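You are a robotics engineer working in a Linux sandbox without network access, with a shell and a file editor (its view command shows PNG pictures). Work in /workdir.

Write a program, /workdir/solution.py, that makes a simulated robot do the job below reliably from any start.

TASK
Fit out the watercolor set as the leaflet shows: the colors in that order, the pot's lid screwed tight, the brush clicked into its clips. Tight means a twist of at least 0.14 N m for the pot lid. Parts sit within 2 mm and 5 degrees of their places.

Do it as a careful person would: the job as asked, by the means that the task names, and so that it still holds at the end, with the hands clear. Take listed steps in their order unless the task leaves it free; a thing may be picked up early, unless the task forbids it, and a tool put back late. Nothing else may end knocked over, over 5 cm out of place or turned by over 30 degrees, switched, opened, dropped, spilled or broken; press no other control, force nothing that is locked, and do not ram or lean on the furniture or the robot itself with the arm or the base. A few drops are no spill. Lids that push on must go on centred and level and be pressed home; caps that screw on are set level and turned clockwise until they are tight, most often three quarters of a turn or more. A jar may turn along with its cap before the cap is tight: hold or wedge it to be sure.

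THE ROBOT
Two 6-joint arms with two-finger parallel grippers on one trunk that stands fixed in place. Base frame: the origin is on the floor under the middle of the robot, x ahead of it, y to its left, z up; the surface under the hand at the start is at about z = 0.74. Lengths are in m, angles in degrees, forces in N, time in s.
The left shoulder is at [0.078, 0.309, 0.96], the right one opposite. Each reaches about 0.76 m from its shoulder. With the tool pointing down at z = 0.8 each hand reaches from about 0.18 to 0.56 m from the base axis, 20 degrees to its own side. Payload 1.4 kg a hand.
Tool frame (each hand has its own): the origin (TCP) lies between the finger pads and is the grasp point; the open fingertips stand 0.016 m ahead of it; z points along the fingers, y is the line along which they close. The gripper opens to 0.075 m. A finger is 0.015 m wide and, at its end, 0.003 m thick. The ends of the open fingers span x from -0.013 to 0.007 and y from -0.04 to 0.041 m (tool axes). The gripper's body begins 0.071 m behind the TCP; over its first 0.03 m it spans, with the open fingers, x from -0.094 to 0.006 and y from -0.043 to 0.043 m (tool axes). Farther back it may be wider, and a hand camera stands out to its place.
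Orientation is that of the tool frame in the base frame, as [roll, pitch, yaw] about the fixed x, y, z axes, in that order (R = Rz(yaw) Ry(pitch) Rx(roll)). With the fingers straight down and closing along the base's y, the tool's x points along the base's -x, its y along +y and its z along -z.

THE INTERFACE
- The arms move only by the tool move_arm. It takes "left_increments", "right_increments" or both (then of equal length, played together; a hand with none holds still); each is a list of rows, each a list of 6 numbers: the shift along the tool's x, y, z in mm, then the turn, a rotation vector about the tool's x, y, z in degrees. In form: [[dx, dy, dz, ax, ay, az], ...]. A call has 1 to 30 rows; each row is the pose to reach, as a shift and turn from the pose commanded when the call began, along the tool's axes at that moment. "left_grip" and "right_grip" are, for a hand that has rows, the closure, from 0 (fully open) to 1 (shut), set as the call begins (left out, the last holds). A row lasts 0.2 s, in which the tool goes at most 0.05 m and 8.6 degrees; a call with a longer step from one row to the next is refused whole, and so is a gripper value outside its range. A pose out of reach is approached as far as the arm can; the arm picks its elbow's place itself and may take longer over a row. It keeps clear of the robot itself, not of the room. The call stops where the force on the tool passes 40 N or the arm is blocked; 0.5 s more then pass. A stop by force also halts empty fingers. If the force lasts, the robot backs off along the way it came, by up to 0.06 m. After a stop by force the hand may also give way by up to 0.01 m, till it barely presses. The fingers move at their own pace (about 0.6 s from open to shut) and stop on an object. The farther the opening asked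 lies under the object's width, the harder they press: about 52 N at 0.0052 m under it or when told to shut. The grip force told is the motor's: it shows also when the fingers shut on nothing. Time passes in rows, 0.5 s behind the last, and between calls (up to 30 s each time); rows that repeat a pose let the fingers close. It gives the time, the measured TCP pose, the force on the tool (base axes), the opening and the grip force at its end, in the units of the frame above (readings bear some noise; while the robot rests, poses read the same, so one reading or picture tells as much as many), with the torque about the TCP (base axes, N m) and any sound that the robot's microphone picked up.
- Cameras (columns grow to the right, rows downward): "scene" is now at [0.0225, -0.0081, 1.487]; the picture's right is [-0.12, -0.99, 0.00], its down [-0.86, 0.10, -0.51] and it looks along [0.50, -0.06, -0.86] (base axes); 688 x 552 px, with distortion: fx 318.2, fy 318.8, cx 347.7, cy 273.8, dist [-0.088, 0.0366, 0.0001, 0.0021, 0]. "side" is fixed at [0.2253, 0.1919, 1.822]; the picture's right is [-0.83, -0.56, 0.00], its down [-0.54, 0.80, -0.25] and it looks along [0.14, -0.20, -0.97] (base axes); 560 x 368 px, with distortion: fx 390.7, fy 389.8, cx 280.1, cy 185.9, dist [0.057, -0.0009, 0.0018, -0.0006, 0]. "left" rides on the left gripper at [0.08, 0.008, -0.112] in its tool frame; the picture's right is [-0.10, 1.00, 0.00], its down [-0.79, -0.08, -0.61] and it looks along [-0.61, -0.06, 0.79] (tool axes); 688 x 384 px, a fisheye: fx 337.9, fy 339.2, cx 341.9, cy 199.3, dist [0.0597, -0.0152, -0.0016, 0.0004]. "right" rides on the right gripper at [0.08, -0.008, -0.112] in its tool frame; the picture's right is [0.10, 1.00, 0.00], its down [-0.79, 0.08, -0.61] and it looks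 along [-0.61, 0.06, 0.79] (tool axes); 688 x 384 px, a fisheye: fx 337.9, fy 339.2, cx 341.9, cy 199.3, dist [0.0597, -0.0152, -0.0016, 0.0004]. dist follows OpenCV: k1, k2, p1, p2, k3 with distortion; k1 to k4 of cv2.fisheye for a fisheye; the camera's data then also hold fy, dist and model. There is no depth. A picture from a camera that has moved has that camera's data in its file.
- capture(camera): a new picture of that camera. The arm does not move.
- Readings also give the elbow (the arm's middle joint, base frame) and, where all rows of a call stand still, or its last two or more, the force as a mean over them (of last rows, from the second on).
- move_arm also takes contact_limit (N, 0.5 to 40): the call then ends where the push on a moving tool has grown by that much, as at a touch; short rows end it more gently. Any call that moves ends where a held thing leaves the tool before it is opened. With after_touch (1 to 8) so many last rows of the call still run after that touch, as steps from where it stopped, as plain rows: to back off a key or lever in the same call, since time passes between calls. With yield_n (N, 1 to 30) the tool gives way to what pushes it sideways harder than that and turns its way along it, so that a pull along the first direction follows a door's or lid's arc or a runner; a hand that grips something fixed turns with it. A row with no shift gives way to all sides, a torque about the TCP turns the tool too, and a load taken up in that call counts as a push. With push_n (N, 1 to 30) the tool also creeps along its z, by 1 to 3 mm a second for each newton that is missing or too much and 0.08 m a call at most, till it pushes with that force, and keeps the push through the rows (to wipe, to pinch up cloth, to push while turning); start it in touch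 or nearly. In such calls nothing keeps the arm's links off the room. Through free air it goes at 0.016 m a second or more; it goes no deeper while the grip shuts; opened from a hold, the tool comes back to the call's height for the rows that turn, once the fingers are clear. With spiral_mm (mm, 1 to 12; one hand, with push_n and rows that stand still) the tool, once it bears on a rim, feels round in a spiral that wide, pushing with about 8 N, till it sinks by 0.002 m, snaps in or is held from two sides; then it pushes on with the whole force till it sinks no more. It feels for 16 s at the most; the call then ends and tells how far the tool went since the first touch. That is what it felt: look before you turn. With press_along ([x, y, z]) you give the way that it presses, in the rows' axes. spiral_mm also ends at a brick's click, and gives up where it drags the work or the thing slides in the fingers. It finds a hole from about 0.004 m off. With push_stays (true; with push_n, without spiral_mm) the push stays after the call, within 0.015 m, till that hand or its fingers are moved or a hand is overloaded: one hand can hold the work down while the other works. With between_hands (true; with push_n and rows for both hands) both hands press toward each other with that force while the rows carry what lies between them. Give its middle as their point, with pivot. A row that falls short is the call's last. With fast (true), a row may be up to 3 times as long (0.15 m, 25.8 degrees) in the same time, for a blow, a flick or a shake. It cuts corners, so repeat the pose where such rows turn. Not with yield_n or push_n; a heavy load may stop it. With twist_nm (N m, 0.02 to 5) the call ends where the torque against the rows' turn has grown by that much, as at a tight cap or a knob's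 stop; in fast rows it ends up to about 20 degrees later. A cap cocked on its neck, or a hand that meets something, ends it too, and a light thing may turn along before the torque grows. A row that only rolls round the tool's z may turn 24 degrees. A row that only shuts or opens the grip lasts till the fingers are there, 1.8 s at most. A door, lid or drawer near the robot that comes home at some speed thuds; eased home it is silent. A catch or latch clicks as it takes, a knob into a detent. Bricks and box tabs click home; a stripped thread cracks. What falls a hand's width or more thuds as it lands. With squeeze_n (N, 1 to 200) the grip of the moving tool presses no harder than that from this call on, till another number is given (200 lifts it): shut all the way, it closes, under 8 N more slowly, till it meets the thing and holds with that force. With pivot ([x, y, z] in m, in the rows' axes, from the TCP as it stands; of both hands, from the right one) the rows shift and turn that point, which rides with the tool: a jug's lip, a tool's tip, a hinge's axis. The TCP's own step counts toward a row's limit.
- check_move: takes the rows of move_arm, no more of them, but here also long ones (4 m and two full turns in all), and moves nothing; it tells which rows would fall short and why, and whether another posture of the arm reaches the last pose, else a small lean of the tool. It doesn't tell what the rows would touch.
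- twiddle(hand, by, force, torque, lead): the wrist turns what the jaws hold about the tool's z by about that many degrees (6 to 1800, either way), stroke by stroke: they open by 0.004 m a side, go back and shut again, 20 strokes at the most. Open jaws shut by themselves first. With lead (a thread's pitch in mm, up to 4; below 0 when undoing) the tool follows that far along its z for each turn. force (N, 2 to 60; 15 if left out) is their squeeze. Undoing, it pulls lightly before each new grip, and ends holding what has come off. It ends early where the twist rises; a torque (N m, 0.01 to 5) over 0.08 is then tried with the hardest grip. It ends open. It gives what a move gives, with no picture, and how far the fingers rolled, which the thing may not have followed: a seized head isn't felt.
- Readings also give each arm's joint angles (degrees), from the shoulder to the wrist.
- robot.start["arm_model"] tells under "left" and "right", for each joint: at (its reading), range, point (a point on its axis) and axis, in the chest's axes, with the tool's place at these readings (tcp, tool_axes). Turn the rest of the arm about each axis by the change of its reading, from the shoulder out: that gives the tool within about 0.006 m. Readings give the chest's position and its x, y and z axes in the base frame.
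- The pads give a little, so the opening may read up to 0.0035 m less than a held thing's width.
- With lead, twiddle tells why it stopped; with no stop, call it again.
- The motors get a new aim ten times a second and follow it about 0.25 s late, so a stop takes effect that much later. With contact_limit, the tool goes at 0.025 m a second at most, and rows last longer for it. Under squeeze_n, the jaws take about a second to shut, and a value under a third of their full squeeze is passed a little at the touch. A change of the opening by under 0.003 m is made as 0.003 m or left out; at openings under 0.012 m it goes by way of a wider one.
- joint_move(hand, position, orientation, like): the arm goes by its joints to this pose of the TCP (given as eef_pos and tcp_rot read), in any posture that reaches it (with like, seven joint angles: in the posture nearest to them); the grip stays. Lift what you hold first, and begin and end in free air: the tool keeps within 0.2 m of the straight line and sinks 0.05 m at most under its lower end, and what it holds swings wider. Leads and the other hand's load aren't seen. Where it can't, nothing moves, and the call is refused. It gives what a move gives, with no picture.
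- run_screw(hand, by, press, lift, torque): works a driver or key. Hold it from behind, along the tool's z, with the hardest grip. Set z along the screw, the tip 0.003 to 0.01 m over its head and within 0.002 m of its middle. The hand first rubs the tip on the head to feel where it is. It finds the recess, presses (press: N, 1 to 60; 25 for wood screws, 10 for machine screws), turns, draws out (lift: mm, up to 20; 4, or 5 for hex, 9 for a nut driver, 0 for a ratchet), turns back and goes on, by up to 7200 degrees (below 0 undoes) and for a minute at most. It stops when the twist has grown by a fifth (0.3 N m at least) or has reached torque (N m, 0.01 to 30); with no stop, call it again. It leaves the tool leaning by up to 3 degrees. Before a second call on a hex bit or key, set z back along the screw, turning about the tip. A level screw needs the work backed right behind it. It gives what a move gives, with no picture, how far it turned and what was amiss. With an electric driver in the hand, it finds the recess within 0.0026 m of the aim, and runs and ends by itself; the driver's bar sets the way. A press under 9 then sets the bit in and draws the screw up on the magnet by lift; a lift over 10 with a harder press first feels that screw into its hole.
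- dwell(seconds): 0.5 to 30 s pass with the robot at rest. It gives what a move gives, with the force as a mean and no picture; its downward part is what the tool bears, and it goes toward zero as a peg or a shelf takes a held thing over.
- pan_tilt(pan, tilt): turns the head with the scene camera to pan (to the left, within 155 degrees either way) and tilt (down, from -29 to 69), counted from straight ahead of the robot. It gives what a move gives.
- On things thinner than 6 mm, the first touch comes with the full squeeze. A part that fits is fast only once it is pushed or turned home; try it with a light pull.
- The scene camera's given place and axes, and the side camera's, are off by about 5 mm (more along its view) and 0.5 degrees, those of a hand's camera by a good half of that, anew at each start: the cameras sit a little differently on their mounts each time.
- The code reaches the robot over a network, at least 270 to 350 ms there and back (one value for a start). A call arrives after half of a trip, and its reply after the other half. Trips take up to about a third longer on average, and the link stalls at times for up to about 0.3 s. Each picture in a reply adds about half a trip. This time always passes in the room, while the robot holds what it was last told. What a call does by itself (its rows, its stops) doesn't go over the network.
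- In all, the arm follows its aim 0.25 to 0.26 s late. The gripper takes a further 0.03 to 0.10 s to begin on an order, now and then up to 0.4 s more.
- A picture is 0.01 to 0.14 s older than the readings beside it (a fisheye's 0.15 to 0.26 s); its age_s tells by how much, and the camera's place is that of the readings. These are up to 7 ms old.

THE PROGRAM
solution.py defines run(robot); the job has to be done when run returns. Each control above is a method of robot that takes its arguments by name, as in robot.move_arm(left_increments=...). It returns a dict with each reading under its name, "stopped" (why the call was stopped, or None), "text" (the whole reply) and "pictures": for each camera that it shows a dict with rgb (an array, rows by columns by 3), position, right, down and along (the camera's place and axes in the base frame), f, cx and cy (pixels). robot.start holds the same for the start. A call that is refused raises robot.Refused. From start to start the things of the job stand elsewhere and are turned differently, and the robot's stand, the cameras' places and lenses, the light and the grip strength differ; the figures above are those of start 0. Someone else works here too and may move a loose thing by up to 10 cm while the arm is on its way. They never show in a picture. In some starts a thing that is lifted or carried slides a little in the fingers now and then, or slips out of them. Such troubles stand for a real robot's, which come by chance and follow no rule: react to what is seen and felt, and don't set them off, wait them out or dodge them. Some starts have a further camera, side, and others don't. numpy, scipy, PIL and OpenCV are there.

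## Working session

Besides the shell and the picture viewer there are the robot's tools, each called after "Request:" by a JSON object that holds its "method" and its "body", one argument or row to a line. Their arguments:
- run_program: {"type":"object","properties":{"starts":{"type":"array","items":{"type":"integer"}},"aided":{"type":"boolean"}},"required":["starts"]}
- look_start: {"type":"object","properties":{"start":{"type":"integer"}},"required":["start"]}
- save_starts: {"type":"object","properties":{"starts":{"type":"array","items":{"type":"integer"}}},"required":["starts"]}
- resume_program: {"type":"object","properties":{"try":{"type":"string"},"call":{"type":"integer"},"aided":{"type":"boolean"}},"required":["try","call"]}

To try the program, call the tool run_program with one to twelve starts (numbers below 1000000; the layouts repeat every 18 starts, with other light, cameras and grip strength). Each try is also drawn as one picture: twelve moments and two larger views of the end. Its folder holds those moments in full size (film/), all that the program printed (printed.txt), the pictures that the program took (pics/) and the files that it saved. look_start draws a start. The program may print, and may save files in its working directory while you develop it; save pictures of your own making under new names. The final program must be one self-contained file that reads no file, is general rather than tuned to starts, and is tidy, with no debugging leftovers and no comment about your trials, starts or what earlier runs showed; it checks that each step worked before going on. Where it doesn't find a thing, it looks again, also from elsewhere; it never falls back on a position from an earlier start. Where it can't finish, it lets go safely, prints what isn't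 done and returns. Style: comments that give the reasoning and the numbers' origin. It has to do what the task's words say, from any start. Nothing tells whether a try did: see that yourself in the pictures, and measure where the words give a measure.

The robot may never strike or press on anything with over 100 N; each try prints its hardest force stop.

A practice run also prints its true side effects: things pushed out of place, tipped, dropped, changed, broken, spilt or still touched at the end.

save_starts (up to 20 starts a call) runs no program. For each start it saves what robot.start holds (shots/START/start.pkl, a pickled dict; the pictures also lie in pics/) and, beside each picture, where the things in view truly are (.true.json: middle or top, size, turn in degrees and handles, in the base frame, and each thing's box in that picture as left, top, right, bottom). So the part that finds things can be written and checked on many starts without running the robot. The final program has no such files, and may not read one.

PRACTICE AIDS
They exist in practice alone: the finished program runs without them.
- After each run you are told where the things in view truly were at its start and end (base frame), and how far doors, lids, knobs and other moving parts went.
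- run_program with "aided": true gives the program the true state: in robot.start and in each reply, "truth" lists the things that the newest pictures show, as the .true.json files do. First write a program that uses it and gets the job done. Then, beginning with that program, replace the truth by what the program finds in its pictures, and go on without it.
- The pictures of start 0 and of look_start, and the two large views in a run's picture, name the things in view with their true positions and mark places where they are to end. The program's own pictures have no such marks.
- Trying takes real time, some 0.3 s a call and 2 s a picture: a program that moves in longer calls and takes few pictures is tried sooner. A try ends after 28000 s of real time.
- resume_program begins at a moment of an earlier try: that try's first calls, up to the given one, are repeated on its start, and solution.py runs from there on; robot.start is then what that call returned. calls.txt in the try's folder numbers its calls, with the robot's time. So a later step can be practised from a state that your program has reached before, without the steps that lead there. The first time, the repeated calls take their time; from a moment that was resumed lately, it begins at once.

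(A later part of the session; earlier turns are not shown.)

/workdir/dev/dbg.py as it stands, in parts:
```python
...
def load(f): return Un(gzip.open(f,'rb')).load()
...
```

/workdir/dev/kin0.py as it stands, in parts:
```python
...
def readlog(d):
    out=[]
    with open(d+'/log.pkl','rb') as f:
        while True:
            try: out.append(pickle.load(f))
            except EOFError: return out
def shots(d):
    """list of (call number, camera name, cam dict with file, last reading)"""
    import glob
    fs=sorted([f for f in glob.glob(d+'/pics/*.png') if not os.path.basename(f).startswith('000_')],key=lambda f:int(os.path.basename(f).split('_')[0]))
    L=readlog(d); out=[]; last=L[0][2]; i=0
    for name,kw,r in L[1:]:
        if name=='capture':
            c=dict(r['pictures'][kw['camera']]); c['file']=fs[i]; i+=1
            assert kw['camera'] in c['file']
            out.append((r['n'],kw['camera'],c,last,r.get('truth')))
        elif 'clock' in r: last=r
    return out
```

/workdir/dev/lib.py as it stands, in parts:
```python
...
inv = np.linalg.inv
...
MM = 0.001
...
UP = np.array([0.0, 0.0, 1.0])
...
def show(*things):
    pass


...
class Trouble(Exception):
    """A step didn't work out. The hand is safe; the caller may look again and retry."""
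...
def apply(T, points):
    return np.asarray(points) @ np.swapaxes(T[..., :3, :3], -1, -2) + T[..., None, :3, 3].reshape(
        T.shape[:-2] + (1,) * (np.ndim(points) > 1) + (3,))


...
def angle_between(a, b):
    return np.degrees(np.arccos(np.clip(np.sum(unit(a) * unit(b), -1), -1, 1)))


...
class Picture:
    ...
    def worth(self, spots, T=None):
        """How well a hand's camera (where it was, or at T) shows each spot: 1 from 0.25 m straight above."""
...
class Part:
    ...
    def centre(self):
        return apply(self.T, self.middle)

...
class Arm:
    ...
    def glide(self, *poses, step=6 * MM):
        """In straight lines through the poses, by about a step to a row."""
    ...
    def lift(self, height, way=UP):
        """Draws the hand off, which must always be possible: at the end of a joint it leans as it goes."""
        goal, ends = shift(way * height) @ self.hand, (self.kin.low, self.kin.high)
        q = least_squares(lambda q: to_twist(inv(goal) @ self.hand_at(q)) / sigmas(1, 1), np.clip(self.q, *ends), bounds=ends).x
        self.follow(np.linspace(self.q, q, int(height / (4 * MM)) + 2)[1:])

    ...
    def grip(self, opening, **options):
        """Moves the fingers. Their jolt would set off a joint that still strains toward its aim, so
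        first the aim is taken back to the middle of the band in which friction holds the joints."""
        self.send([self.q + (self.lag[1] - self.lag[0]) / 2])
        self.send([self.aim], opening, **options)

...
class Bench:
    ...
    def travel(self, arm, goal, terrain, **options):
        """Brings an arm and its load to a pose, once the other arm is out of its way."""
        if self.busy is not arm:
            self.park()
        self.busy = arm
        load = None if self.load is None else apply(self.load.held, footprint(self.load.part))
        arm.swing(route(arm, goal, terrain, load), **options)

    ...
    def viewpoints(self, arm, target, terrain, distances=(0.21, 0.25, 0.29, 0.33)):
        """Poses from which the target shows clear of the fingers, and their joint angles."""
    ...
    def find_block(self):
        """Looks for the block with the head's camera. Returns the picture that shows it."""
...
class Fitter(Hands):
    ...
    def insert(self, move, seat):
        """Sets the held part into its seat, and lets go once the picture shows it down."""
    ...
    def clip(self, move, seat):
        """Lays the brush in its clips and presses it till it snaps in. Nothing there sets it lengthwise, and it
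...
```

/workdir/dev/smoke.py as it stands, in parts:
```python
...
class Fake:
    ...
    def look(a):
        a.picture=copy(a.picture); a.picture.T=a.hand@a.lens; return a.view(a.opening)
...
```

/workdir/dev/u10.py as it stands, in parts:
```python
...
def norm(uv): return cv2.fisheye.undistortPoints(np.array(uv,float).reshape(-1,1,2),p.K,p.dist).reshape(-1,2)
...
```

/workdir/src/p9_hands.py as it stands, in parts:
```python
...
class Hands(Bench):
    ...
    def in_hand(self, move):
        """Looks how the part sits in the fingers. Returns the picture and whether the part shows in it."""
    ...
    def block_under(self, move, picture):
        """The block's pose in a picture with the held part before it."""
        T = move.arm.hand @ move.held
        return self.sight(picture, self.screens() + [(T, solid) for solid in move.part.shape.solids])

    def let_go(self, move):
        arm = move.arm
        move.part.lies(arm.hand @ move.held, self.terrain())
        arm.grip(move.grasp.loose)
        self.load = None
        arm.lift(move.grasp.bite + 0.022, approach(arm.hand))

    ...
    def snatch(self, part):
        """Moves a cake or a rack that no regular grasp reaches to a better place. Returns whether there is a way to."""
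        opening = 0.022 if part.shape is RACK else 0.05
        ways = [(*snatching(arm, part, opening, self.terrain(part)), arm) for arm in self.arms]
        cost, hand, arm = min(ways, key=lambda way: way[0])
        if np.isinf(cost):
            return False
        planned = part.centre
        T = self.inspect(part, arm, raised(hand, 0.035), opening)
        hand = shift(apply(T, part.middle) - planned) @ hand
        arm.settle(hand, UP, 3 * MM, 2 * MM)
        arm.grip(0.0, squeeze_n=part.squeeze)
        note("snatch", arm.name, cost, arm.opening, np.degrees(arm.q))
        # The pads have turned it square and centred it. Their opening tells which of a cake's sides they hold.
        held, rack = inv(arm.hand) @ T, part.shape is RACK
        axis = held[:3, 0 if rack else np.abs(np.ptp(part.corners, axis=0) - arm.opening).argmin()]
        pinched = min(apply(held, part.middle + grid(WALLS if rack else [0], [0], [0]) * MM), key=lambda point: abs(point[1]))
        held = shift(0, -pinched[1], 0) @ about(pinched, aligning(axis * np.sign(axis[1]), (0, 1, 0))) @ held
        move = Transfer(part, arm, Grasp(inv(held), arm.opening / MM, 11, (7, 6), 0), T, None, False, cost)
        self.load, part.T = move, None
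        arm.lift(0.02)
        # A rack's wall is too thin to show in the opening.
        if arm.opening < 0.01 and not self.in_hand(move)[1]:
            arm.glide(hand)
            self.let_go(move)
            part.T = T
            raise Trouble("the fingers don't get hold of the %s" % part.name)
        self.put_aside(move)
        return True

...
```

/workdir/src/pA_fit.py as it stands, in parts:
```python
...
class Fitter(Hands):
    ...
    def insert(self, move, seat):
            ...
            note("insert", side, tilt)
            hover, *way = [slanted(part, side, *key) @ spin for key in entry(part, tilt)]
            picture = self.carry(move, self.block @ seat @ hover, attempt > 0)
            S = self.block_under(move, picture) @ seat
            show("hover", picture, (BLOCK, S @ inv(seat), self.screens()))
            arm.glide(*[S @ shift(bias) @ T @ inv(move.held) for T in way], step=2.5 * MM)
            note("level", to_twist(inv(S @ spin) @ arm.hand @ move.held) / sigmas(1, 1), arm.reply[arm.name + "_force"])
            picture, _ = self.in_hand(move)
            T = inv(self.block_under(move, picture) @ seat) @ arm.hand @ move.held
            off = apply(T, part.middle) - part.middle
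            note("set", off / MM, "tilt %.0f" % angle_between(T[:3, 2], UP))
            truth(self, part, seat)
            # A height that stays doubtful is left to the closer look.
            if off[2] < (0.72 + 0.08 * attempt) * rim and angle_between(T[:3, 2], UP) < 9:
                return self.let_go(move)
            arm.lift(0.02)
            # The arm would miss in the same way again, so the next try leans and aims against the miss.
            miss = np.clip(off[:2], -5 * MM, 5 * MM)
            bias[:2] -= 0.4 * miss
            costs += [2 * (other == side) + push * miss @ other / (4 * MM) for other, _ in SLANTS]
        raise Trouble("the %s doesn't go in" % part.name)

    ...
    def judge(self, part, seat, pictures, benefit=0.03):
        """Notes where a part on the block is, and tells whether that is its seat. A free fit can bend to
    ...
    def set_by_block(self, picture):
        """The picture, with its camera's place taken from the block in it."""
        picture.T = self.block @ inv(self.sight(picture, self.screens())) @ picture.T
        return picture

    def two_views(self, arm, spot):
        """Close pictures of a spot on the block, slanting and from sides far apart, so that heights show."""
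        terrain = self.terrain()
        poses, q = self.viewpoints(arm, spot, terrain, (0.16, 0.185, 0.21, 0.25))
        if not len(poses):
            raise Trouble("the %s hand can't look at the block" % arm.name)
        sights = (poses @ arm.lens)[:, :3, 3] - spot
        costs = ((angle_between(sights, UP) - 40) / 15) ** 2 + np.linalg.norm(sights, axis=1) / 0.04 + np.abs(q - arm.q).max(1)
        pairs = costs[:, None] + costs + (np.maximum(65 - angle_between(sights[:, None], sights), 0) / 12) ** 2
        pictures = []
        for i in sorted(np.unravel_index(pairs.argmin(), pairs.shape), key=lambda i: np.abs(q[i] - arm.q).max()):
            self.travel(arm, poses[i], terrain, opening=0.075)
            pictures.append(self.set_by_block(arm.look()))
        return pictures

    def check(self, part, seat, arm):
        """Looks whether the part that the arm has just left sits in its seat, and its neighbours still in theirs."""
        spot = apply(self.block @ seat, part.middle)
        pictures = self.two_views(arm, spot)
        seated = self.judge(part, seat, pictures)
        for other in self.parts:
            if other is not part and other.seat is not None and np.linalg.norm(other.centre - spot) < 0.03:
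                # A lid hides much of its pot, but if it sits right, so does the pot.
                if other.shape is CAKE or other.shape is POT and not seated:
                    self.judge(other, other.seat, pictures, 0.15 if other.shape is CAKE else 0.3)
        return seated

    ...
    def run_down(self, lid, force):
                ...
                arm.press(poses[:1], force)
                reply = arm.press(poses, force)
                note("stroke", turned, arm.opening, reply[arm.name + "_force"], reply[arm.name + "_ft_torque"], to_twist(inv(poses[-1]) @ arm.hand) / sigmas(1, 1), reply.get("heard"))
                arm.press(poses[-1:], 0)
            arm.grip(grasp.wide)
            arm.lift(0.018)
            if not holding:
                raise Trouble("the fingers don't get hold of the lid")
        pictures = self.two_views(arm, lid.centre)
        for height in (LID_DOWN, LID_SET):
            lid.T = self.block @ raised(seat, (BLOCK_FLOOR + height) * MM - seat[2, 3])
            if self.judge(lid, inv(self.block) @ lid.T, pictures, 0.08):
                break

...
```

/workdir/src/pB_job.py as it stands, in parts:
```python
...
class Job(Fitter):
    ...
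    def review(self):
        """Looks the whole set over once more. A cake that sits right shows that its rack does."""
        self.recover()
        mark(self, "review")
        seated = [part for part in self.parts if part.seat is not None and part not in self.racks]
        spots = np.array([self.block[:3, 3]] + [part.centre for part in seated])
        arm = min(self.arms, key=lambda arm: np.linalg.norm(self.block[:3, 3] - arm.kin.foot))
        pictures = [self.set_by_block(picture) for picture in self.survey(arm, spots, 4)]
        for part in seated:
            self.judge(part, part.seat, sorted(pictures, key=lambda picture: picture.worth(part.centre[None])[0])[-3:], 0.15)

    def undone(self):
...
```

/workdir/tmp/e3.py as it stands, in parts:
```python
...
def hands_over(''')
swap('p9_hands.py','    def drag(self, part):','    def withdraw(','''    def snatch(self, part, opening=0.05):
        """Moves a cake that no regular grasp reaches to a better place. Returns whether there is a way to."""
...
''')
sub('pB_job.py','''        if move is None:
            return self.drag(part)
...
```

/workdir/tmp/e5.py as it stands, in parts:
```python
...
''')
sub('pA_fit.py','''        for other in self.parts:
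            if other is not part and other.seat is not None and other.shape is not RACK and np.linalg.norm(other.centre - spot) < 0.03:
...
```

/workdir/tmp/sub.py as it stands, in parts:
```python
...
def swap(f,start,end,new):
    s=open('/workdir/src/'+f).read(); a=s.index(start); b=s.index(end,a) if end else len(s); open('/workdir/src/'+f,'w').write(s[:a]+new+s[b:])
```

View /workdir/tmp/a.png

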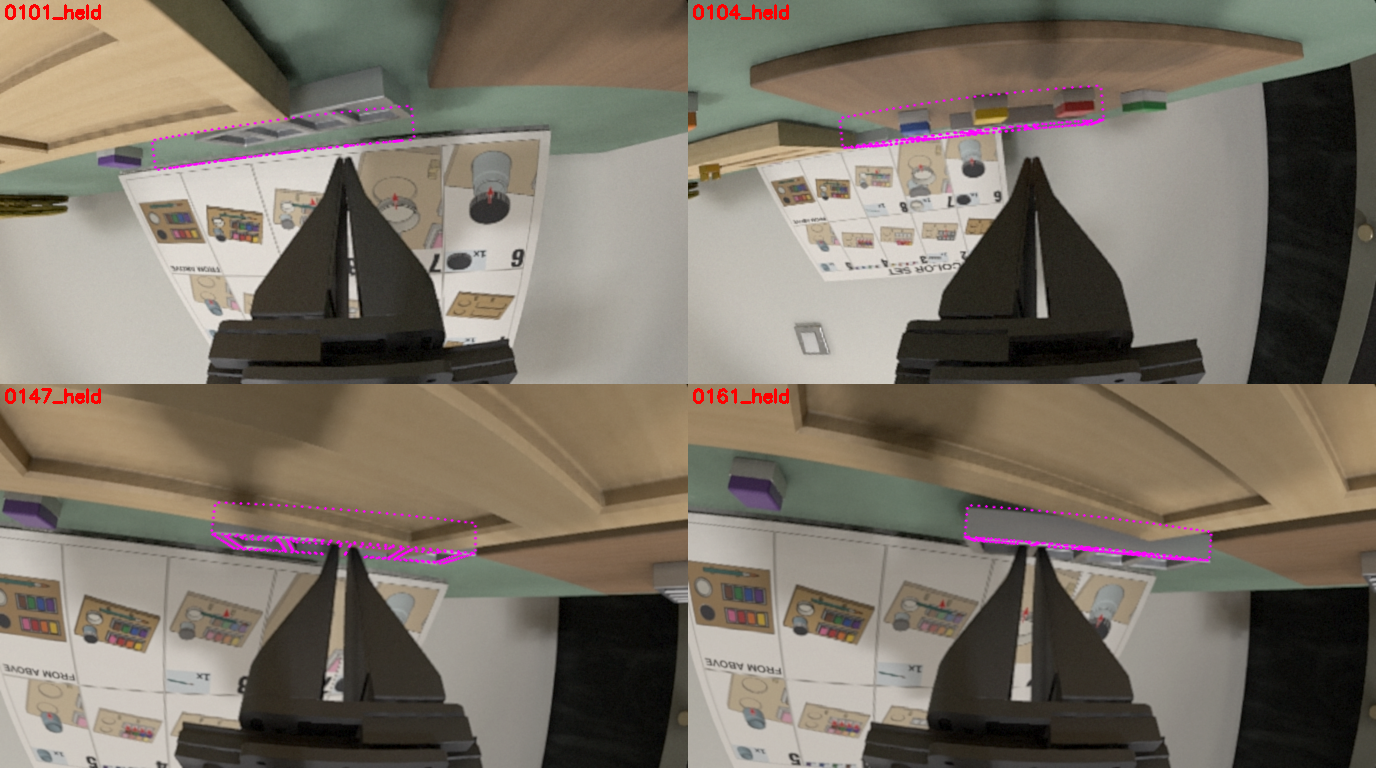

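```bash
cd /workdir && cat > dev/s1.py <<'EOF'
import sys,re,glob; sys.path.insert(0,'/workdir/dev')
import kin0,numpy as np
for d in sorted(glob.glob('/workdir/runs/03[3-7]_*')):
    try: t=open(d+'/notes.txt').read()
    except: continue
    m=re.findall(r'\[(\d+)\] snatch (\w+)',t)
    if not m: continue
    L={r['n']:r for _,kw,r in kin0.readlog(d)[1:]}
    for n,a in m:
        n=int(n)
        print(d[-12:],n,a,[(L[k].get(a+'_opening'),L[k].get(a+'_gripper_force')) for k in (n,n+1) if k in L], [(x['name'][-4:],round(x['centre'][2]*1e3)) for x in (L.get(n+2,{}).get('truth') or []) if 'rack' in x['name']])
EOF
python dev/s1.py; cat src/p3_models.py; sed -n '/def snatching/,/^def pulls/p' src/p7b_plan.py
```

```text
/036_start91 190 right [(0.0044, 29.3), (0.0044, 28.9)] [('rack', 759), ('rack', 751)]
037_start102 200 left [(0.0336, 27.4), (0.0336, 27.2)] [('rack', 759), ('rack', 759)]
037_start102 243 right [(0.029, 27.8), (0.029, 27.8)] [('rack', 759), ('rack', 759)]
037_start109 99 left [(0.0004, 0.1), (0.0004, 0.1)] [('rack', 754), ('rack', 746)]
037_start109 145 right [(0.0044, 28.4), (0.0044, 27.9)] [('rack', 754), ('rack', 747)]
037_start109 159 right [(0.0044, 28.3), (0.0044, 28.4)] [('rack', 754), ('rack', 756)]
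/037_start92 459 left [(0.0339, 26.1), (0.0339, 26.3)] [('rack', 759), ('rack', 759)]
/037_start96 203 left [(0.034, 28.1), (0.034, 27.8)] [('rack', 759), ('rack', 759)]
# ----------------------------------------------------------------------------
# The things of the job and the gripper, as measured in the hand cameras' pictures (mm)
# ----------------------------------------------------------------------------

POCKETS = ((-37.8, 43.9), (-37.8, -16.1))
POT_RECESS, DISH_RECESS = (66.0, 43.9), (66.0, -20.0)
CELLS, WALLS = (-37.4, -12.5, 12.5, 37.4), (-25.0, 0.0, 25.0)
CLIPS = ((-28.0, -64.0), (36.0, -64.0))
BRUSH_PLACE = (10.0, -64.0, 29.0)   # the middle of its handle; the leaflet shows the bristles toward -x
BLOCK_TOP, BLOCK_FLOOR, RACK_FLOOR = 16.5, 12.3, 8.3
LID_SET, LID_DOWN, PITCH = 40.5, 35.5, 3.0      # the lid's edge over the pot's foot, and the thread's pitch


def block_shape():
    clips = [box((x - 4, x + 4), (y - 8.3, y + 8.3), (BLOCK_TOP, 29.5)) for x, y in CLIPS]
    shape = Shape(box((-105, 105), (-80, 80), (0, BLOCK_TOP)), *clips)
    shape.screens = clips
    shape.sweep([(-9, 1.5), (0, 1.5), (0, BLOCK_TOP), (-9, BLOCK_TOP)], "^^", (105, 80), step=4)
    hollow = np.array([(9, BLOCK_TOP), (0, BLOCK_TOP), (0, BLOCK_FLOOR), (-9, BLOCK_FLOOR)])
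    for centre in POCKETS:
        shape.sweep(hollow, "^v", (53.7, 19.75), centre, step=4)
    shape.sweep(hollow + (19.8, 0), "^v", None, POT_RECESS, step=4)
    return shape.sweep(hollow + (21.9, 0), "^v", None, DISH_RECESS, step=4)


def rack_shape():
    shape = Shape(box((-53, 53), (-19, 19), (0, 13)))
    shape.sweep([(-5, 0.4), (0, 0.4), (0, 12.9), (-3, 12.9)], "^^", (52.6, 18.8), step=3)
    for x in CELLS:
        shape.sweep([(4, 12.9), (0, 12.9), (0, RACK_FLOOR), (-8, RACK_FLOOR)], "^v", (10.65, 15.9), (x, 0), step=3)
    return shape


# The edges are bevelled, so they show about 0.5 mm inside the solids.
BLOCK, RACK = block_shape(), rack_shape()
CAKE = Shape(box((-9.5, 9.5), (-15, 15), (0, 14))).sweep(
    [(-5, 0.5), (0, 0.5), (0, 8), (-0.66, 13.3), (-8, 13.3)], "^v^", (9.45, 14.85), step=2)
CAKE_CORE = box((-6, 6), (-15, 15), (0, 14))        # what is in the way of fingers that go between cakes
POT = Shape(drum((19, 0), (19, 46))).sweep(
    [(0, 0), (17.6, 0), (19.05, 2), (19.05, 35), (17.5, 36), (17.5, 45.8), (14.25, 45.8), (14.25, 4)], "^~..^^")
LID = Shape(drum((21.5, 0), (21.5, 13))).sweep([(10, 0.5), (21.5, 0.5), (21.2, 12.4), (0, 12.4)], "^^")
# The jar is the pot with its lid screwed down.
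JAR = Shape(drum((19, 0), (19, LID_DOWN)), drum((21.5, LID_DOWN), (21.5, LID_DOWN + 13)))
JAR.sweep([(0, 0), (17.6, 0), (19.05, 2), (19.05, LID_DOWN - 3)], "~~")
JAR.sweep(np.array([(10, 0.5), (21.5, 0.5), (21.2, 12.4), (0, 12.4)]) + (0, LID_DOWN), "^^")
JAR.screens = [drum((17, 2), (17, LID_DOWN)), drum((19.5, LID_DOWN + 2), (19.5, LID_DOWN + 11))]
DISH = Shape(drum((21, 0), (24, 19))).sweep(
    [(10, 0.7), (20.5, 0.7), (22.6, 13.7), (24, 18.1), (22.25, 18.1), (18.1, 3.1), (0, 3.1)], "^.^^v")
# The brush's z runs along it, from the middle of the handle toward the bristles.
BRUSH = Shape(drum((5, -50), (5, 50), (3.5, 80), (1, 89))).sweep(
    [(0, -50.3), (3, -50.3), (5, -47), (5, 50), (3.4, 69), (3.6, 74), (0.5, 89), (0, 89)], "~~vv..", step=1.8)
BRUSH.sweep([(0, -50), (3.8, -50), (4.5, -47)], "^", step=0.7)      # its end tells where it is lengthwise
# It comes on two rests, which hold it this high over the table.
RESTS, RESTS_TOP = [box((-1, 1), (-9, 9), (z - 5, z + 5)) for z in (-28, 36)], 16

# A finger's sections in the hand's frame: z, x of its back, thickness. Its front is at x = 7.
FINGER = np.array([(15.85, -4.2, 2.75), (0, -18.1, 5.6), (-10.84, -24.6, 7.5), (-25, -34, 13.4), (-62, -80, 26)])


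def finger_solids(side):
    def section(z, back, thickness):
        return [(x, side * y, z) for x in (7, back) for y in (0, thickness)]

    return [Solid(np.array(section(*a) + section(*b)) * MM) for a, b in zip(FINGER[[0, 2]], FINGER[[2, 4]])]


FINGER_SOLIDS = {side: finger_solids(side) for side in (-1, 1)}


def finger_shape(opening):
    """The outlines of both fingers near their tips, as the hand's camera sees them."""
    shape = Shape()
    for side in (-1, 1):
        z, back, thickness = FINGER[:4].T
        lines = [np.c_[0 * z + 7, side * (opening / MM / 2 + thickness), z]]
        if opening > 0.05:
            lines.append(np.c_[back, 0 * z + side * opening / MM / 2, z])
        for line in lines:
            for a, b in zip(line, line[1:]):
                points = a + np.linspace(0.12, 0.88, 8)[:, None] * (b - a)
                shape.edge(points * MM, unit(b - a), [UP, UP], [-UP, -UP], 1)
        tip = np.tile((7, side * (opening / MM / 2 + 0.7), z[0]), (3, 1))
        shape.edge(tip * MM, (0, 1, 0), [UP, UP], [-UP, -UP], 1)
    return shape
def snatching(arm, part, opening, terrain):
    """The cost and the pose of the easiest pinch that is not square to the part, so that the pads have to
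    turn it. A cake is pinched as a whole, a rack by a wall between its cells."""
    outward, rack = unit((part.centre - arm.kin.foot) * (1, 1, 0)), part.shape is RACK
    wall, short, yaw, pitch, roll = grid(WALLS if rack else [0], (0, 4, 8), np.arange(-30, 31, 10),
                                         np.arange(54, -1, -3), np.arange(-90, 91, 15)).T
    spots = part.centre + (np.outer(wall, part.T[:3, 0]) - np.outer(short, outward) + rack * 5 * UP) * MM
    hands = hands_over(arm, spots, yaw, pitch, roll)
    tips, body = hand_points(opening, arm.side)
    depth = np.minimum(terrain.clearance(hands, tips, 2 * MM), terrain.clearance(hands, body, 4 * MM)) - 3 * MM
    hands[:, 2, 3] -= np.minimum(depth, 4 * MM)
    room, askew = arm.kin.room(arm.joints_for(hands)), rack * np.abs(hands[:, :3, 1] @ part.T[:3, 1])
    able = (room > -2) & (depth > (2 if rack else -2) * MM)
    if rack:        # both fingertips have to come down inside the cells
        able &= (short + CELLS[2] * askew < 8) & (np.abs(hands[:, 2, 1]) < 0.1)
    costs = (np.maximum(12 - room, 0) / 4 + short / 3 + np.abs(wall) / 25 + 3 * askew
             - np.minimum(depth / MM, 4) / 2 + (hands[:, 2, 1] / 0.15) ** 2)
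    costs[~able] = np.inf
    return costs.min(), hands[costs.argmin()]


def pulls(arms, part, terrain, top):
```

```bash
cd /workdir && cat > tmp/e1.py <<'EOF'
import sys; sys.path.insert(0,'tmp'); from sub import *
sub('p9_hands.py','''        # The pads have turned it square and centred it.''','''        if arm.opening < 2.5 * MM:      # a rack's wall reads 4 mm
            arm.grip(opening)
            arm.lift(0.035)
            raise Trouble("the fingers don't get hold of the %s" % part.name)
        # The pads have turned it square and centred it.''')
sub('p9_hands.py','''        # A rack's wall is too thin to show in the opening.
        if arm.opening < 0.01 and not self.in_hand(move)[1]:
            arm.glide(hand)
            self.let_go(move)
            part.T = T
            raise Trouble("the fingers don't get hold of the %s" % part.name)
''','')
sub('pA_fit.py','''            T = inv(self.block_under(move, picture) @ seat) @ arm.hand @ move.held
''','''            try:
                T = inv(self.block_under(move, picture) @ seat) @ arm.hand @ move.held
            except Trouble:
                # The block is light: a part that has gone in may have taken it along. The closer look will tell.
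                return self.let_go(move)
''')
swap('pA_fit.py','    def two_views(','    def check(','''    def two_views(self, arm, place, again=True):
        """Close pictures of a place (block's frame), slanting and from sides far apart, so that heights show."""
        if self.block_lost:
            self.find_block()
        terrain, spot = self.terrain(), apply(self.block, place)
        poses, q = self.viewpoints(arm, spot, terrain, (0.16, 0.185, 0.21, 0.25))
        if not len(poses):
            raise Trouble("the %s hand can't look at the block" % arm.name)
        sights = (poses @ arm.lens)[:, :3, 3] - spot
        costs = ((angle_between(sights, UP) - 40) / 15) ** 2 + np.linalg.norm(sights, axis=1) / 0.04 + np.abs(q - arm.q).max(1)
        pairs = costs[:, None] + costs + (np.maximum(65 - angle_between(sights[:, None], sights), 0) / 12) ** 2
        pictures = []
        for i in sorted(np.unravel_index(pairs.argmin(), pairs.shape), key=lambda i: np.abs(q[i] - arm.q).max()):
            self.travel(arm, poses[i], terrain, opening=0.075)
            try:
                pictures.append(self.set_by_block(arm.look()))
            except Trouble:
                if not again:
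                    raise
                return self.two_views(arm, place, again=False)
        return pictures

''')
sub('pA_fit.py','''        spot = apply(self.block @ seat, part.middle)
        pictures = self.two_views(arm, spot)
        seated = self.judge(part, seat, pictures)
''','''        pictures = self.two_views(arm, apply(seat, part.middle))
        spot, seated = apply(self.block @ seat, part.middle), self.judge(part, seat, pictures)
''')
sub('pA_fit.py','self.two_views(arm, lid.centre)','self.two_views(arm, apply(seat, lid.middle))')
sub('pB_job.py','''            self.judge(part, part.seat, sorted(pictures, key=lambda picture: picture.worth(part.centre[None])[0])[-3:], 0.15)
''','''            T, seat = part.T, part.seat
            best = sorted(pictures, key=lambda picture: picture.worth(part.centre[None])[0])[-3:]
            if not self.judge(part, seat, best, 0.15):
                # Heights show poorly from afar, so a doubt is settled from close by.
                part.T, part.seat = T, seat
                self.judge(part, seat, self.two_views(arm, apply(seat, part.middle)), 0.1)
''')
EOF
python tmp/e1.py && python build.py && python dev/smoke.py runs/023_start0/ck_0493.pkl | tail -1; grep -h "twist " runs/037_start*/notes.txt | grep -i "crack" | head; for r in runs/037_start*; do echo $r $(grep -c "foot closed" $r/notes.txt) $(grep "foot closed" $r/notes.txt | tail -1 | cut -d' ' -f4-) "|" $(grep "twist " $r/notes.txt | tail -5 | awk '{print $7}') n=$(grep -c "twist " $r/notes.txt); done; cat runs/037_start103/printed.txt | tail -3
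```

```text
2664 lines
[] 12.204663276672363
runs/037_start101 1 0.0362 0.0421 idle 0.05 | 0.197 0.236 0.293 0.282 0.481 n=11
runs/037_start102 1 0.0359 0.0416 idle 0.07 | 0.054 0.156 0.196 0.317 0.327 n=9
runs/037_start103 1 0.0363 0.0418 idle 0.04 | 0.284 0.211 0.275 0.262 0.353 n=12
runs/037_start104 1 0.0357 0.042 idle 0.04 | 0.021 0.178 0.248 0.287 0.326 n=9
runs/037_start105 1 0.0356 0.0416 idle 0.05 | 0.264 0.273 0.297 0.300 0.566 n=11
runs/037_start106 1 0.036 0.0417 idle 0.01 | 0.008 0.104 0.157 0.274 0.279 n=9
runs/037_start109 1 0.0355 0.0422 idle 0.04 | 0.134 0.182 0.263 0.307 0.301 n=10
runs/037_start92 1 0.0363 0.0417 idle 0.01 | 0.243 0.214 0.193 0.259 0.269 n=11
runs/037_start94 1 0.036 0.042 idle -0.01 | 0.206 0.206 0.243 0.219 0.328 n=10
runs/037_start96 1 0.036 0.0418 idle 0.04 | 0.160 0.211 0.253 0.250 0.481 n=11
```

```bash
cd /workdir && cat > dev/h1.py <<'EOF'
import sys,re,glob,collections; sys.path.insert(0,'/workdir/dev')
import kin0,numpy as np
for d in sorted(glob.glob('/workdir/runs/'+sys.argv[1]+'_*')):
    L=kin0.readlog(d)
    h=[(r['n'],r['heard']) for _,kw,r in L[1:] if r.get('heard')]
    F=max(np.linalg.norm(r[a+'_force']) for _,kw,r in L[1:] for a in ('left','right') if a+'_force' in r)
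    t=open(d+'/notes.txt').read()
    lid=len(re.findall(r'TRUE lid',t))
    print(d[-12:],'F %.0f'%F,h,'| inserts',t.count('] insert'),'clips',t.count('in clips'),'strokes',t.count('] stroke'))
EOF
python dev/h1.py 037 | cut -c1-420
```

```text
037_start101 F 14 [(530, 'snap')] | inserts 19 clips 1 strokes 4
037_start102 F 14 [(582, 'snap')] | inserts 16 clips 1 strokes 6
037_start103 F 15 [(679, 'snap')] | inserts 23 clips 2 strokes 6
037_start104 F 21 [(559, 'snap')] | inserts 15 clips 2 strokes 4
037_start105 F 21 [(652, 'snap')] | inserts 23 clips 1 strokes 4
037_start106 F 21 [(678, 'snap')] | inserts 20 clips 3 strokes 4
037_start109 F 22 [(760, 'snap')] | inserts 20 clips 1 strokes 6
/037_start92 F 23 [(700, 'snap')] | inserts 19 clips 1 strokes 5
/037_start94 F 19 [(669, 'snap')] | inserts 20 clips 4 strokes 4
/037_start96 F 23 [(637, 'snap')] | inserts 17 clips 1 strokes 8
```

```bash
cd /workdir && for s in 105 101 96 103 92; do echo $s; grep "twist \|foot closed" runs/037_start$s/notes.txt | cut -c1-100; done; grep -h "twist " runs/035_start*/notes.txt | awk '{print $7}' | tr '\n' ' '
```

```text
105
[579] twist 76.9 lag -0.61 torque 0.035 None [-0.2, -0.5, 0.6] 0.0749
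[580] twist 72.4 lag -0.17 torque 0.056 None [0.9, -0.2, 1.7] 0.0749
[581] twist 69.0 lag -0.71 torque 0.052 None [-0.3, 0.3, 1.3] 0.0749
[582] twist 64.4 lag -0.14 torque 0.053 None [-0.4, 0.5, 0.0] 0.0749
[583] twist 60.2 lag 0.05 torque 0.054 None [-1.0, -0.7, -0.2] 0.0749
[585] foot closed 0.0356 0.0416 idle 0.05
[586] twist 58.1 lag -1.93 torque 0.134 None [0.5, -0.9, 1.6] 0.0356
[587] twist 54.8 lag -2.65 torque 0.264 None [-1.5, -3.5, 0.4] 0.0356
[588] twist 51.1 lag -2.92 torque 0.273 None [1.5, -2.9, 2.8] 0.0356
[589] twist 47.5 lag -3.31 torque 0.297 None [0.0, -4.4, 3.3] 0.0356
[590] twist 43.9 lag -3.73 torque 0.300 None [1.0, -3.6, 3.3] 0.0356
[591] twist 41.5 lag -5.29 torque 0.566 None [0.8, -6.3, 2.0] 0.0356
101
[449] twist 76.4 lag 0.03 torque -0.022 None [-0.2, 0.6, 0.1] 0.0751
[450] twist 73.0 lag -0.57 torque 0.027 None [-0.5, 0.4, 0.7] 0.0751
[451] twist 68.9 lag -0.44 torque 0.041 None [-0.9, -0.2, 0.1] 0.0751
[452] twist 64.9 lag -0.45 torque 0.069 None [-0.4, 0.4, 0.6] 0.0751
[453] twist 60.8 lag -0.33 torque 0.070 None [0.2, -0.1, 2.0] 0.0751
[455] foot closed 0.0362 0.0421 idle 0.05
[456] twist 59.1 lag -2.29 torque 0.153 None [-0.4, -1.9, 1.5] 0.0362
[457] twist 55.3 lag -2.52 torque 0.197 None [3.4, -2.0, 4.3] 0.0362
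[458] twist 51.6 lag -2.85 torque 0.236 None [-2.7, -2.9, 0.5] 0.0362
[459] twist 47.9 lag -3.09 torque 0.293 None [-1.0, -3.1, 2.1] 0.0362
[460] twist 44.2 lag -3.37 torque 0.282 None [-0.8, -3.3, 1.4] 0.0362
[461] twist 41.4 lag -4.58 torque 0.481 None [0.1, -4.2, 2.8] 0.0362
96
[559] twist 78.5 lag -0.68 torque 0.004 None [-1.6, 2.8, -1.4] 0.0748
[560] twist 74.5 lag -0.70 torque 0.047 None [-2.6, 2.4, -1.1] 0.0748
[561] twist 70.2 lag -0.36 torque 0.037 None [-0.5, 0.6, -0.6] 0.0748
[562] twist 66.2 lag -0.35 torque 0.010 None [-0.9, 1.9, -0.7] 0.0748
[563] twist 62.8 lag -0.96 torque 0.065 None [-0.8, 0.9, 0.2] 0.0748
[565] foot closed 0.036 0.0418 idle 0.04
[566] twist 61.1 lag -2.28 torque 0.151 None [-1.2, 0.1, 0.5] 0.036
[567] twist 57.2 lag -2.39 torque 0.160 None [-0.2, -0.4, 0.6] 0.036
[568] twist 53.6 lag -2.77 torque 0.211 None [-3.5, 0.6, 0.9] 0.036
[569] twist 50.1 lag -3.29 torque 0.253 None [-2.2, -0.4, 2.0] 0.036
[570] twist 45.8 lag -3.03 torque 0.250 None [-3.4, -1.2, 1.7] 0.036
[571] twist 43.6 lag -4.84 torque 0.481 None [-1.3, -0.2, 1.2] 0.036
103
[597] twist 78.7 lag -0.51 torque 0.024 None [-1.5, 1.7, -0.2] 0.0748
[598] twist 74.6 lag -0.43 torque -0.017 None [0.3, 0.5, -0.2] 0.0748
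[599] twist 70.5 lag -0.27 torque 0.089 None [-1.9, 0.2, 0.7] 0.0748
[600] twist 66.5 lag -0.32 torque 0.048 None [-3.0, 2.3, 0.1] 0.0748
[601] twist 62.6 lag -0.38 torque 0.054 None [-1.6, 1.4, 0.3] 0.0748
[603] foot closed 0.0363 0.0418 idle 0.04
[604] twist 60.4 lag -1.66 torque 0.095 None [-2.4, 0.2, 0.2] 0.0363
[605] twist 56.8 lag -2.08 torque 0.173 None [-2.0, -0.5, 0.3] 0.0363
[606] twist 53.1 lag -2.37 torque 0.284 None [-1.7, -0.6, 1.0] 0.0363
[607] twist 49.6 lag -2.88 torque 0.211 None [-2.3, -0.5, 1.6] 0.0363
[608] twist 45.8 lag -3.07 torque 0.275 None [-1.6, 0.0, 1.1] 0.0363
[609] twist 41.8 lag -3.05 torque 0.262 None [-2.9, -0.9, 1.3] 0.0363
[610] twist 38.6 lag -3.83 torque 0.353 None [-2.6, 0.2, 1.9] 0.0363
92
[627] twist 75.9 lag -0.12 torque -0.002 None [-4.6, 2.9, -0.8] 0.075
[628] twist 71.9 lag -0.17 torque 0.027 None [-2.4, 1.0, -1.2] 0.075
[629] twist 68.1 lag -0.31 torque -0.013 None [-2.6, 1.6, -0.1] 0.075
[630] twist 64.2 lag -0.41 torque 0.004 None [-1.6, 0.6, -1.0] 0.075
[631] twist 60.0 lag -0.29 torque 0.025 None [-1.5, 0.5, 0.2] 0.075
[633] foot closed 0.0363 0.0417 idle 0.01
[634] twist 57.8 lag -1.72 torque 0.045 None [-1.0, -1.8, 1.7] 0.0363
[635] twist 54.4 lag -2.35 torque 0.243 None [-1.9, -2.6, 2.9] 0.0363
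[636] twist 50.7 lag -2.57 torque 0.214 None [-1.1, -1.7, 1.0] 0.0363
[637] twist 46.8 lag -2.71 torque 0.193 None [-1.3, -1.9, 1.3] 0.0363
[638] twist 43.4 lag -3.31 torque 0.259 None [-3.0, -2.1, 1.9] 0.0363
[639] twist 39.5 lag -3.46 torque 0.269 None [-1.6, -2.6, 2.7] 0.0363
0.059 0.076 0.014 0.030 0.049 0.161 0.213 0.281 0.310 0.032 0.062 0.055 0.044 0.054 0.143 0.249 0.253 0.333 0.319 0.034 0.023 0.025 0.019 0.001 0.137 0.173 0.216 0.313 0.293 0.019 0.045 0.030 0.052 0.017 0.101 0.164 0.187 0.234 0.221 0.282 0.609 
```

```bash
cd /workdir && ls shots | tr '\n' ' '; ls shots/0 shots/0/pics; python - <<'EOF'
import json,glob
for f in sorted(glob.glob('/workdir/shots/*/pics/*scene*.true.json'))[:2]:
    d=json.load(open(f)); d=d if isinstance(d,list) else d.get('things',d)
    print([ (t['name'],t.get('box')) for t in d if 'leaf' in t['name'] or 'instr' in t['name'] or 'sheet' in t['name']], sorted({t['name'] for t in d}))
EOF
```

```text
0 1 10 11 12 13 14 15 16 17 2 3 4 5 6 7 8 9 shots/0:
pics
start.pkl

shots/0/pics:
000_left.json
000_left.png
000_left.true.json
000_right.json
000_right.png
000_right.true.json
000_scene.json
000_scene.png
000_scene.true.json
000_side.json
000_side.png
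000_side.true.json
[] ['brush and pot board', 'mixing dish', 'paint set block', 'pan rack', 'pot lid', 'travel brush', 'water pot', 'watercolor cake']
[] ['brush and pot board', 'mixing dish', 'paint set block', 'pan rack', 'pot lid', 'travel brush', 'water pot', 'watercolor cake']
```

```bash
cd /workdir && python - <<'EOF'
import cv2,numpy as np,glob
ims=[]
for s in range(18):
    im=cv2.imread('/workdir/shots/%d/pics/000_scene.png'%s)
    ims.append(cv2.resize(im[0:230,150:560],None,fx=1,fy=1))
cv2.imwrite('tmp/a.png',np.vstack([np.hstack(ims[i:i+3]) for i in range(0,18,3)]))
EOF
```

```text
(no output)
```

View /workdir/tmp/a.png

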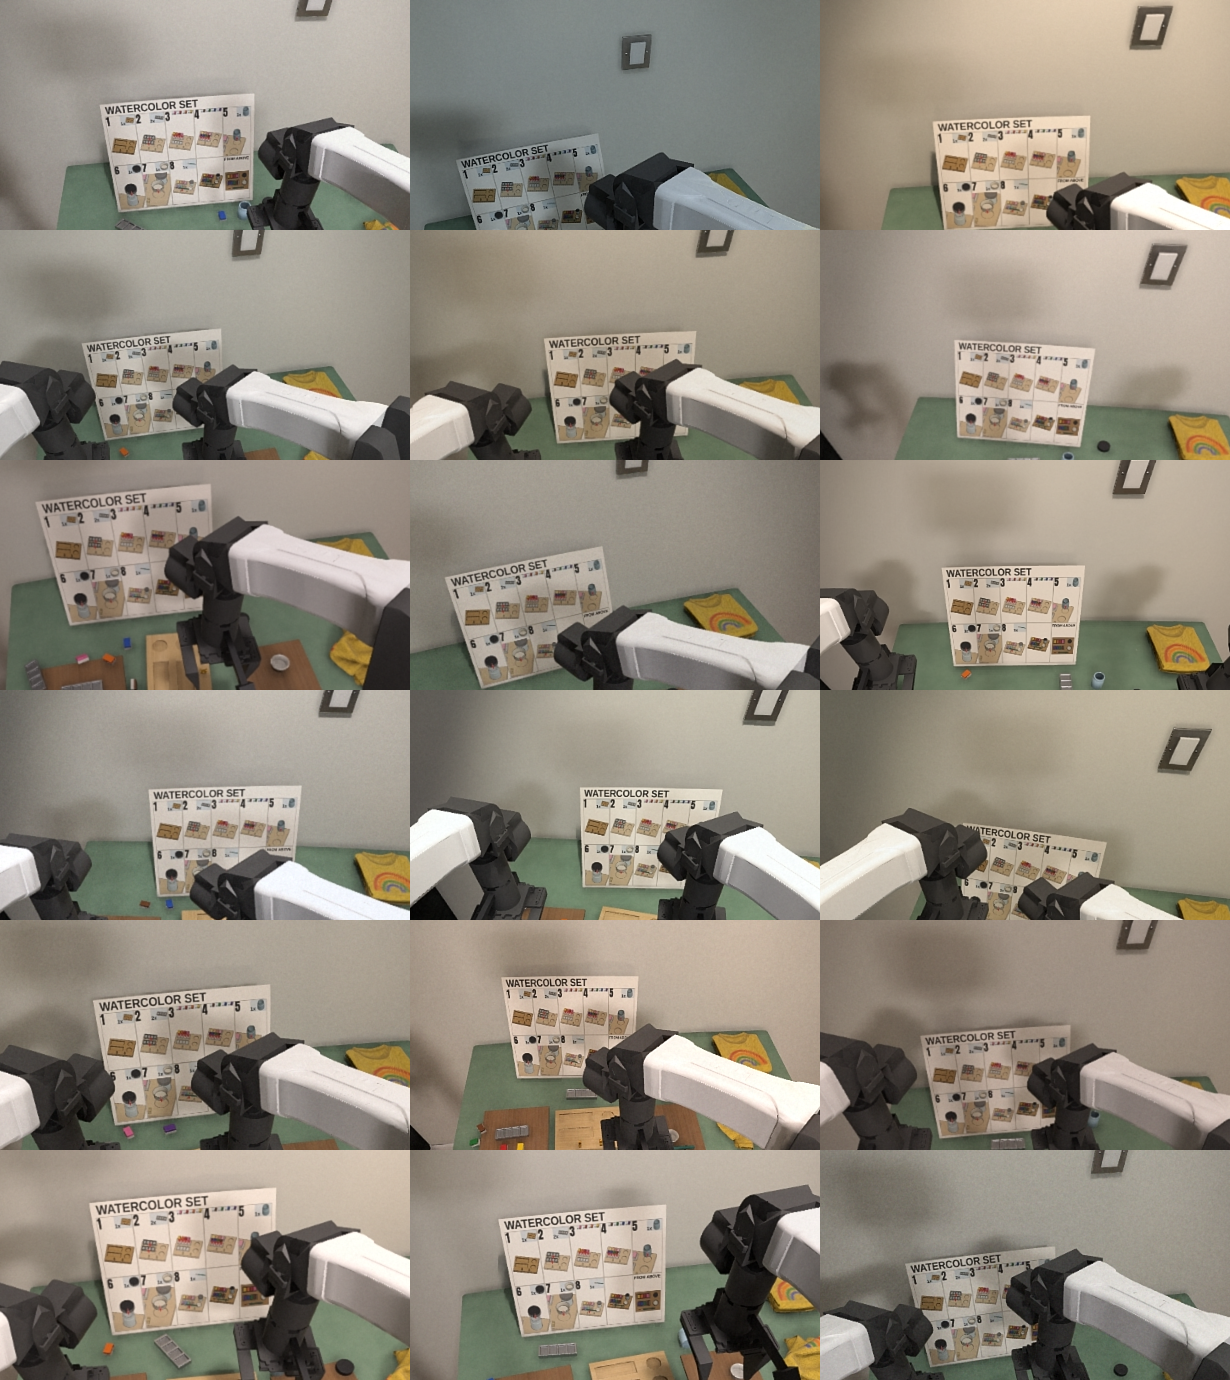

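```bash
cd /workdir && cat > dev/leaf.py <<'EOF'
import cv2,numpy as np,glob,re,collections
cv2.setNumThreads(2)
ref=cv2.imread(sorted(glob.glob('/workdir/runs/037_start103/pics/175_*.png')+glob.glob('/workdir/runs/037_start103/pics/*175*right*.png'))[0])
sift=cv2.SIFT_create(); 
def feats(im,mask=None):
    g=cv2.resize(cv2.cvtColor(im,cv2.COLOR_BGR2GRAY),None,fx=1.5,fy=1.5,interpolation=cv2.INTER_CUBIC)
    k,d=sift.detectAndCompute(g,None if mask is None else cv2.resize(mask,g.shape[::-1])); return np.array([p.pt for p in k])/1.5,d
m=np.zeros(ref.shape[:2],np.uint8); m[175:270,140:250]=1
P,D=feats(ref,m); bf=cv2.BFMatcher()
by=collections.defaultdict(list)
for d in glob.glob('/workdir/runs/0[23]*_start*'):
    if len(glob.glob(d+'/pics/*.png'))>100: by[int(d.split('start')[1])%18].append(d)
out=[]
for lay in range(18):
    best=(0,np.zeros((240,300,3),np.uint8),'')
    for d in sorted(by[lay])[::-1][:2]:
        for f in glob.glob(d+'/pics/*.png'):
            im=cv2.imread(f)
            if 'scene' not in f and ((im.min(2)>130).mean()<.12): continue
            Q,E=feats(im)
            if E is None or len(E)<10: continue
            g=[a for a,b in bf.knnMatch(D,E,2) if a.distance<.8*b.distance]
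            if len(g)<6: continue
            A,inl=cv2.estimateAffine2D(P[[a.queryIdx for a in g]],Q[[a.trainIdx for a in g]],ransacReprojThreshold=3)
            if A is None or not .1<np.linalg.det(A[:,:2])<4 or np.linalg.cond(A[:,:2])>2.5: continue
            sc=min(inl.sum(),14)*min(np.linalg.det(A[:,:2]),1.3)**.3 if inl.sum()>=6 else 0
            if sc>best[0]:
                M=A@np.array([[-1/3.3,0,230],[0,-1/3.3,255],[0,0,1]])
                w=cv2.warpAffine(im,M,(300,240),flags=cv2.WARP_INVERSE_MAP|cv2.INTER_CUBIC)
                best=(sc,np.clip(w*(220/np.percentile(w,90,axis=(0,1))),0,255).astype(np.uint8),d.split('start')[1])
        if best[0]>10: break
    cv2.putText(best[1],'%d s%s'%(lay,best[2]),(4,18),0,.6,(0,0,255),2); out.append(best[1])
cv2.imwrite('/workdir/tmp/a.png',np.vstack([np.hstack(out[i:i+6]) for i in range(0,18,6)]))
EOF
ls runs/037_start103/pics | sed -n '60,64p'; time timeout 550 python dev/leaf.py
```

```text
080_right.png
083_right.json
083_right.png
085_right.json
085_right.pngTraceback (most recent call last):
  File "/workdir/dev/leaf.py", line 3, in <module>
    ref=cv2.imread(sorted(glob.glob('/workdir/runs/037_start103/pics/175_*.png')+glob.glob('/workdir/runs/037_start103/pics/*175*right*.png'))[0])
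                   ~~~~~~~~~~~~~~~~~~~~~~~~~~~~~~~~~~~~~~~~~~~~~~~~~~~~~~~~~~~~~~~~~~~~~~~~~~~~~~~~~~~~~~~~~~~~~~~~~~~~~~~~~~~~~~~~~~~~~~~~~~~^^^
IndexError: list index out of range

real	0m0.094s
user	0m0.140s
sys	0m0.023s
```

View /workdir/tmp/a.png

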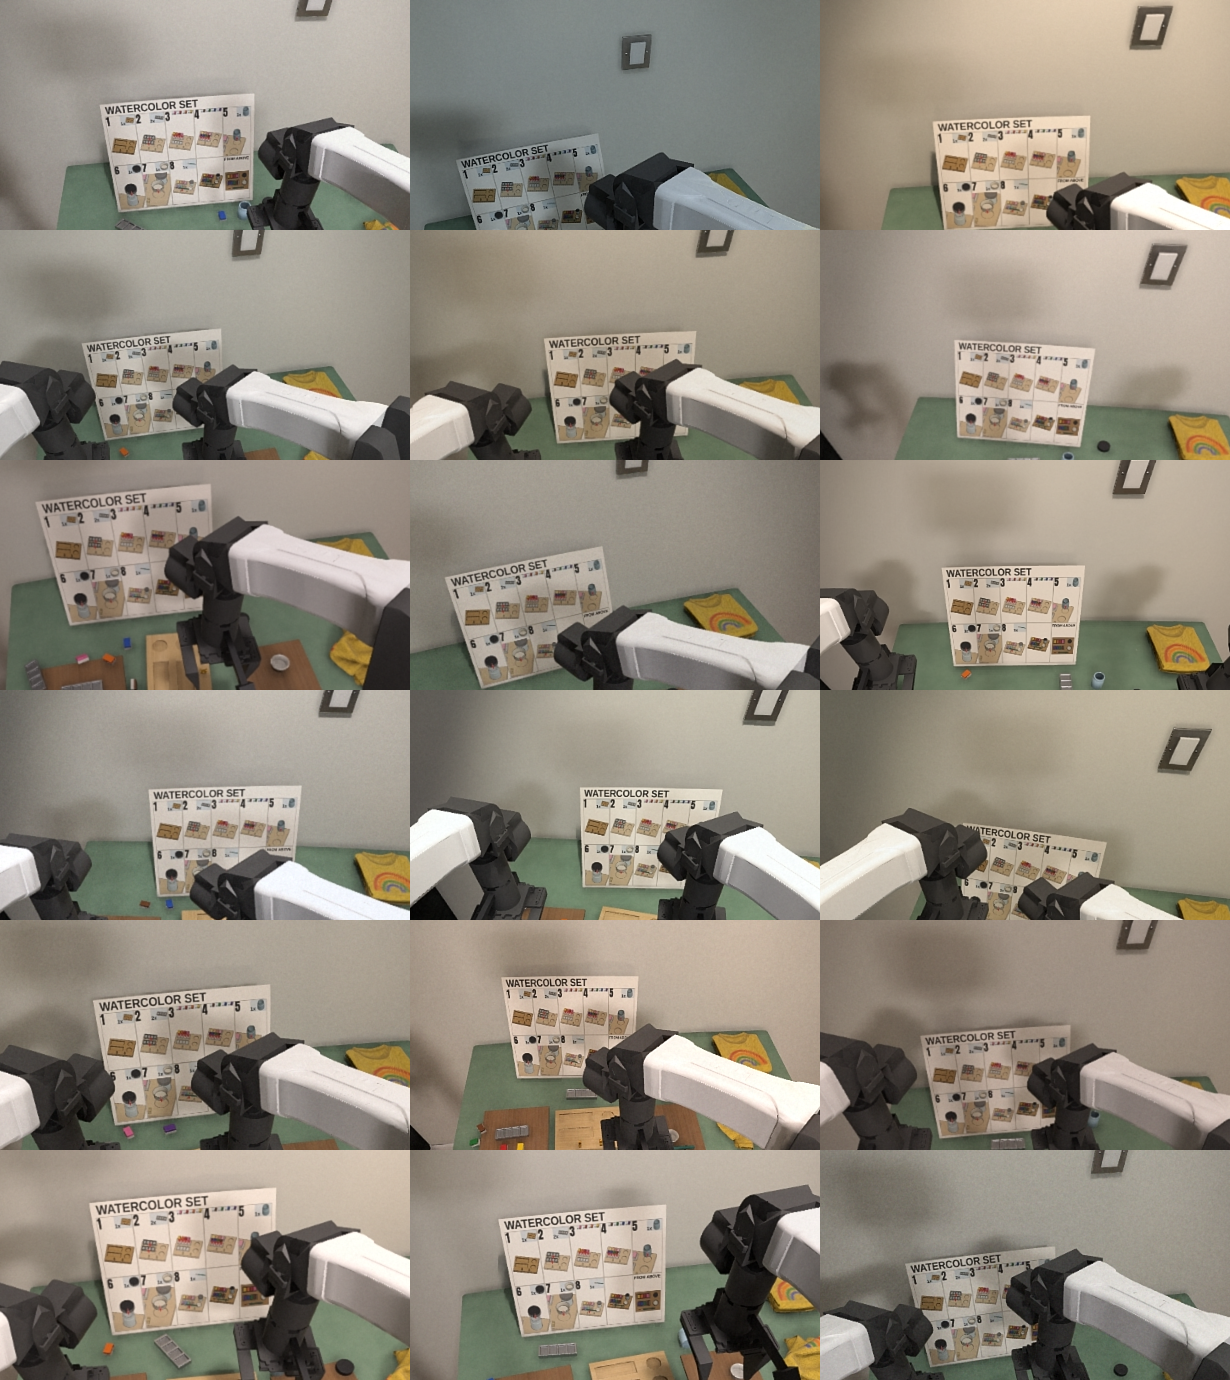

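```bash
cd /workdir && python - <<'EOF'
import sys; sys.path.insert(0,'dev')
from dbg import *
p=load('runs/037_start103/raw/0175_held.pkl')[0]; cv2.imwrite('tmp/ref.png',p.rgb[:,:,::-1])
s=open('dev/leaf.py').read().split('\n'); s[2]="ref=cv2.imread('/workdir/tmp/ref.png')"; open('dev/leaf.py','w').write('\n'.join(s))
EOF
rm tmp/a.png; time timeout 560 python dev/leaf.py; ls -la tmp/a.png
```

```text
-rw-r--r-- 1 agent agent 993899 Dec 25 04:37 tmp/a.png
real	3m39.851s
user	3m47.430s
sys	0m20.584s
```

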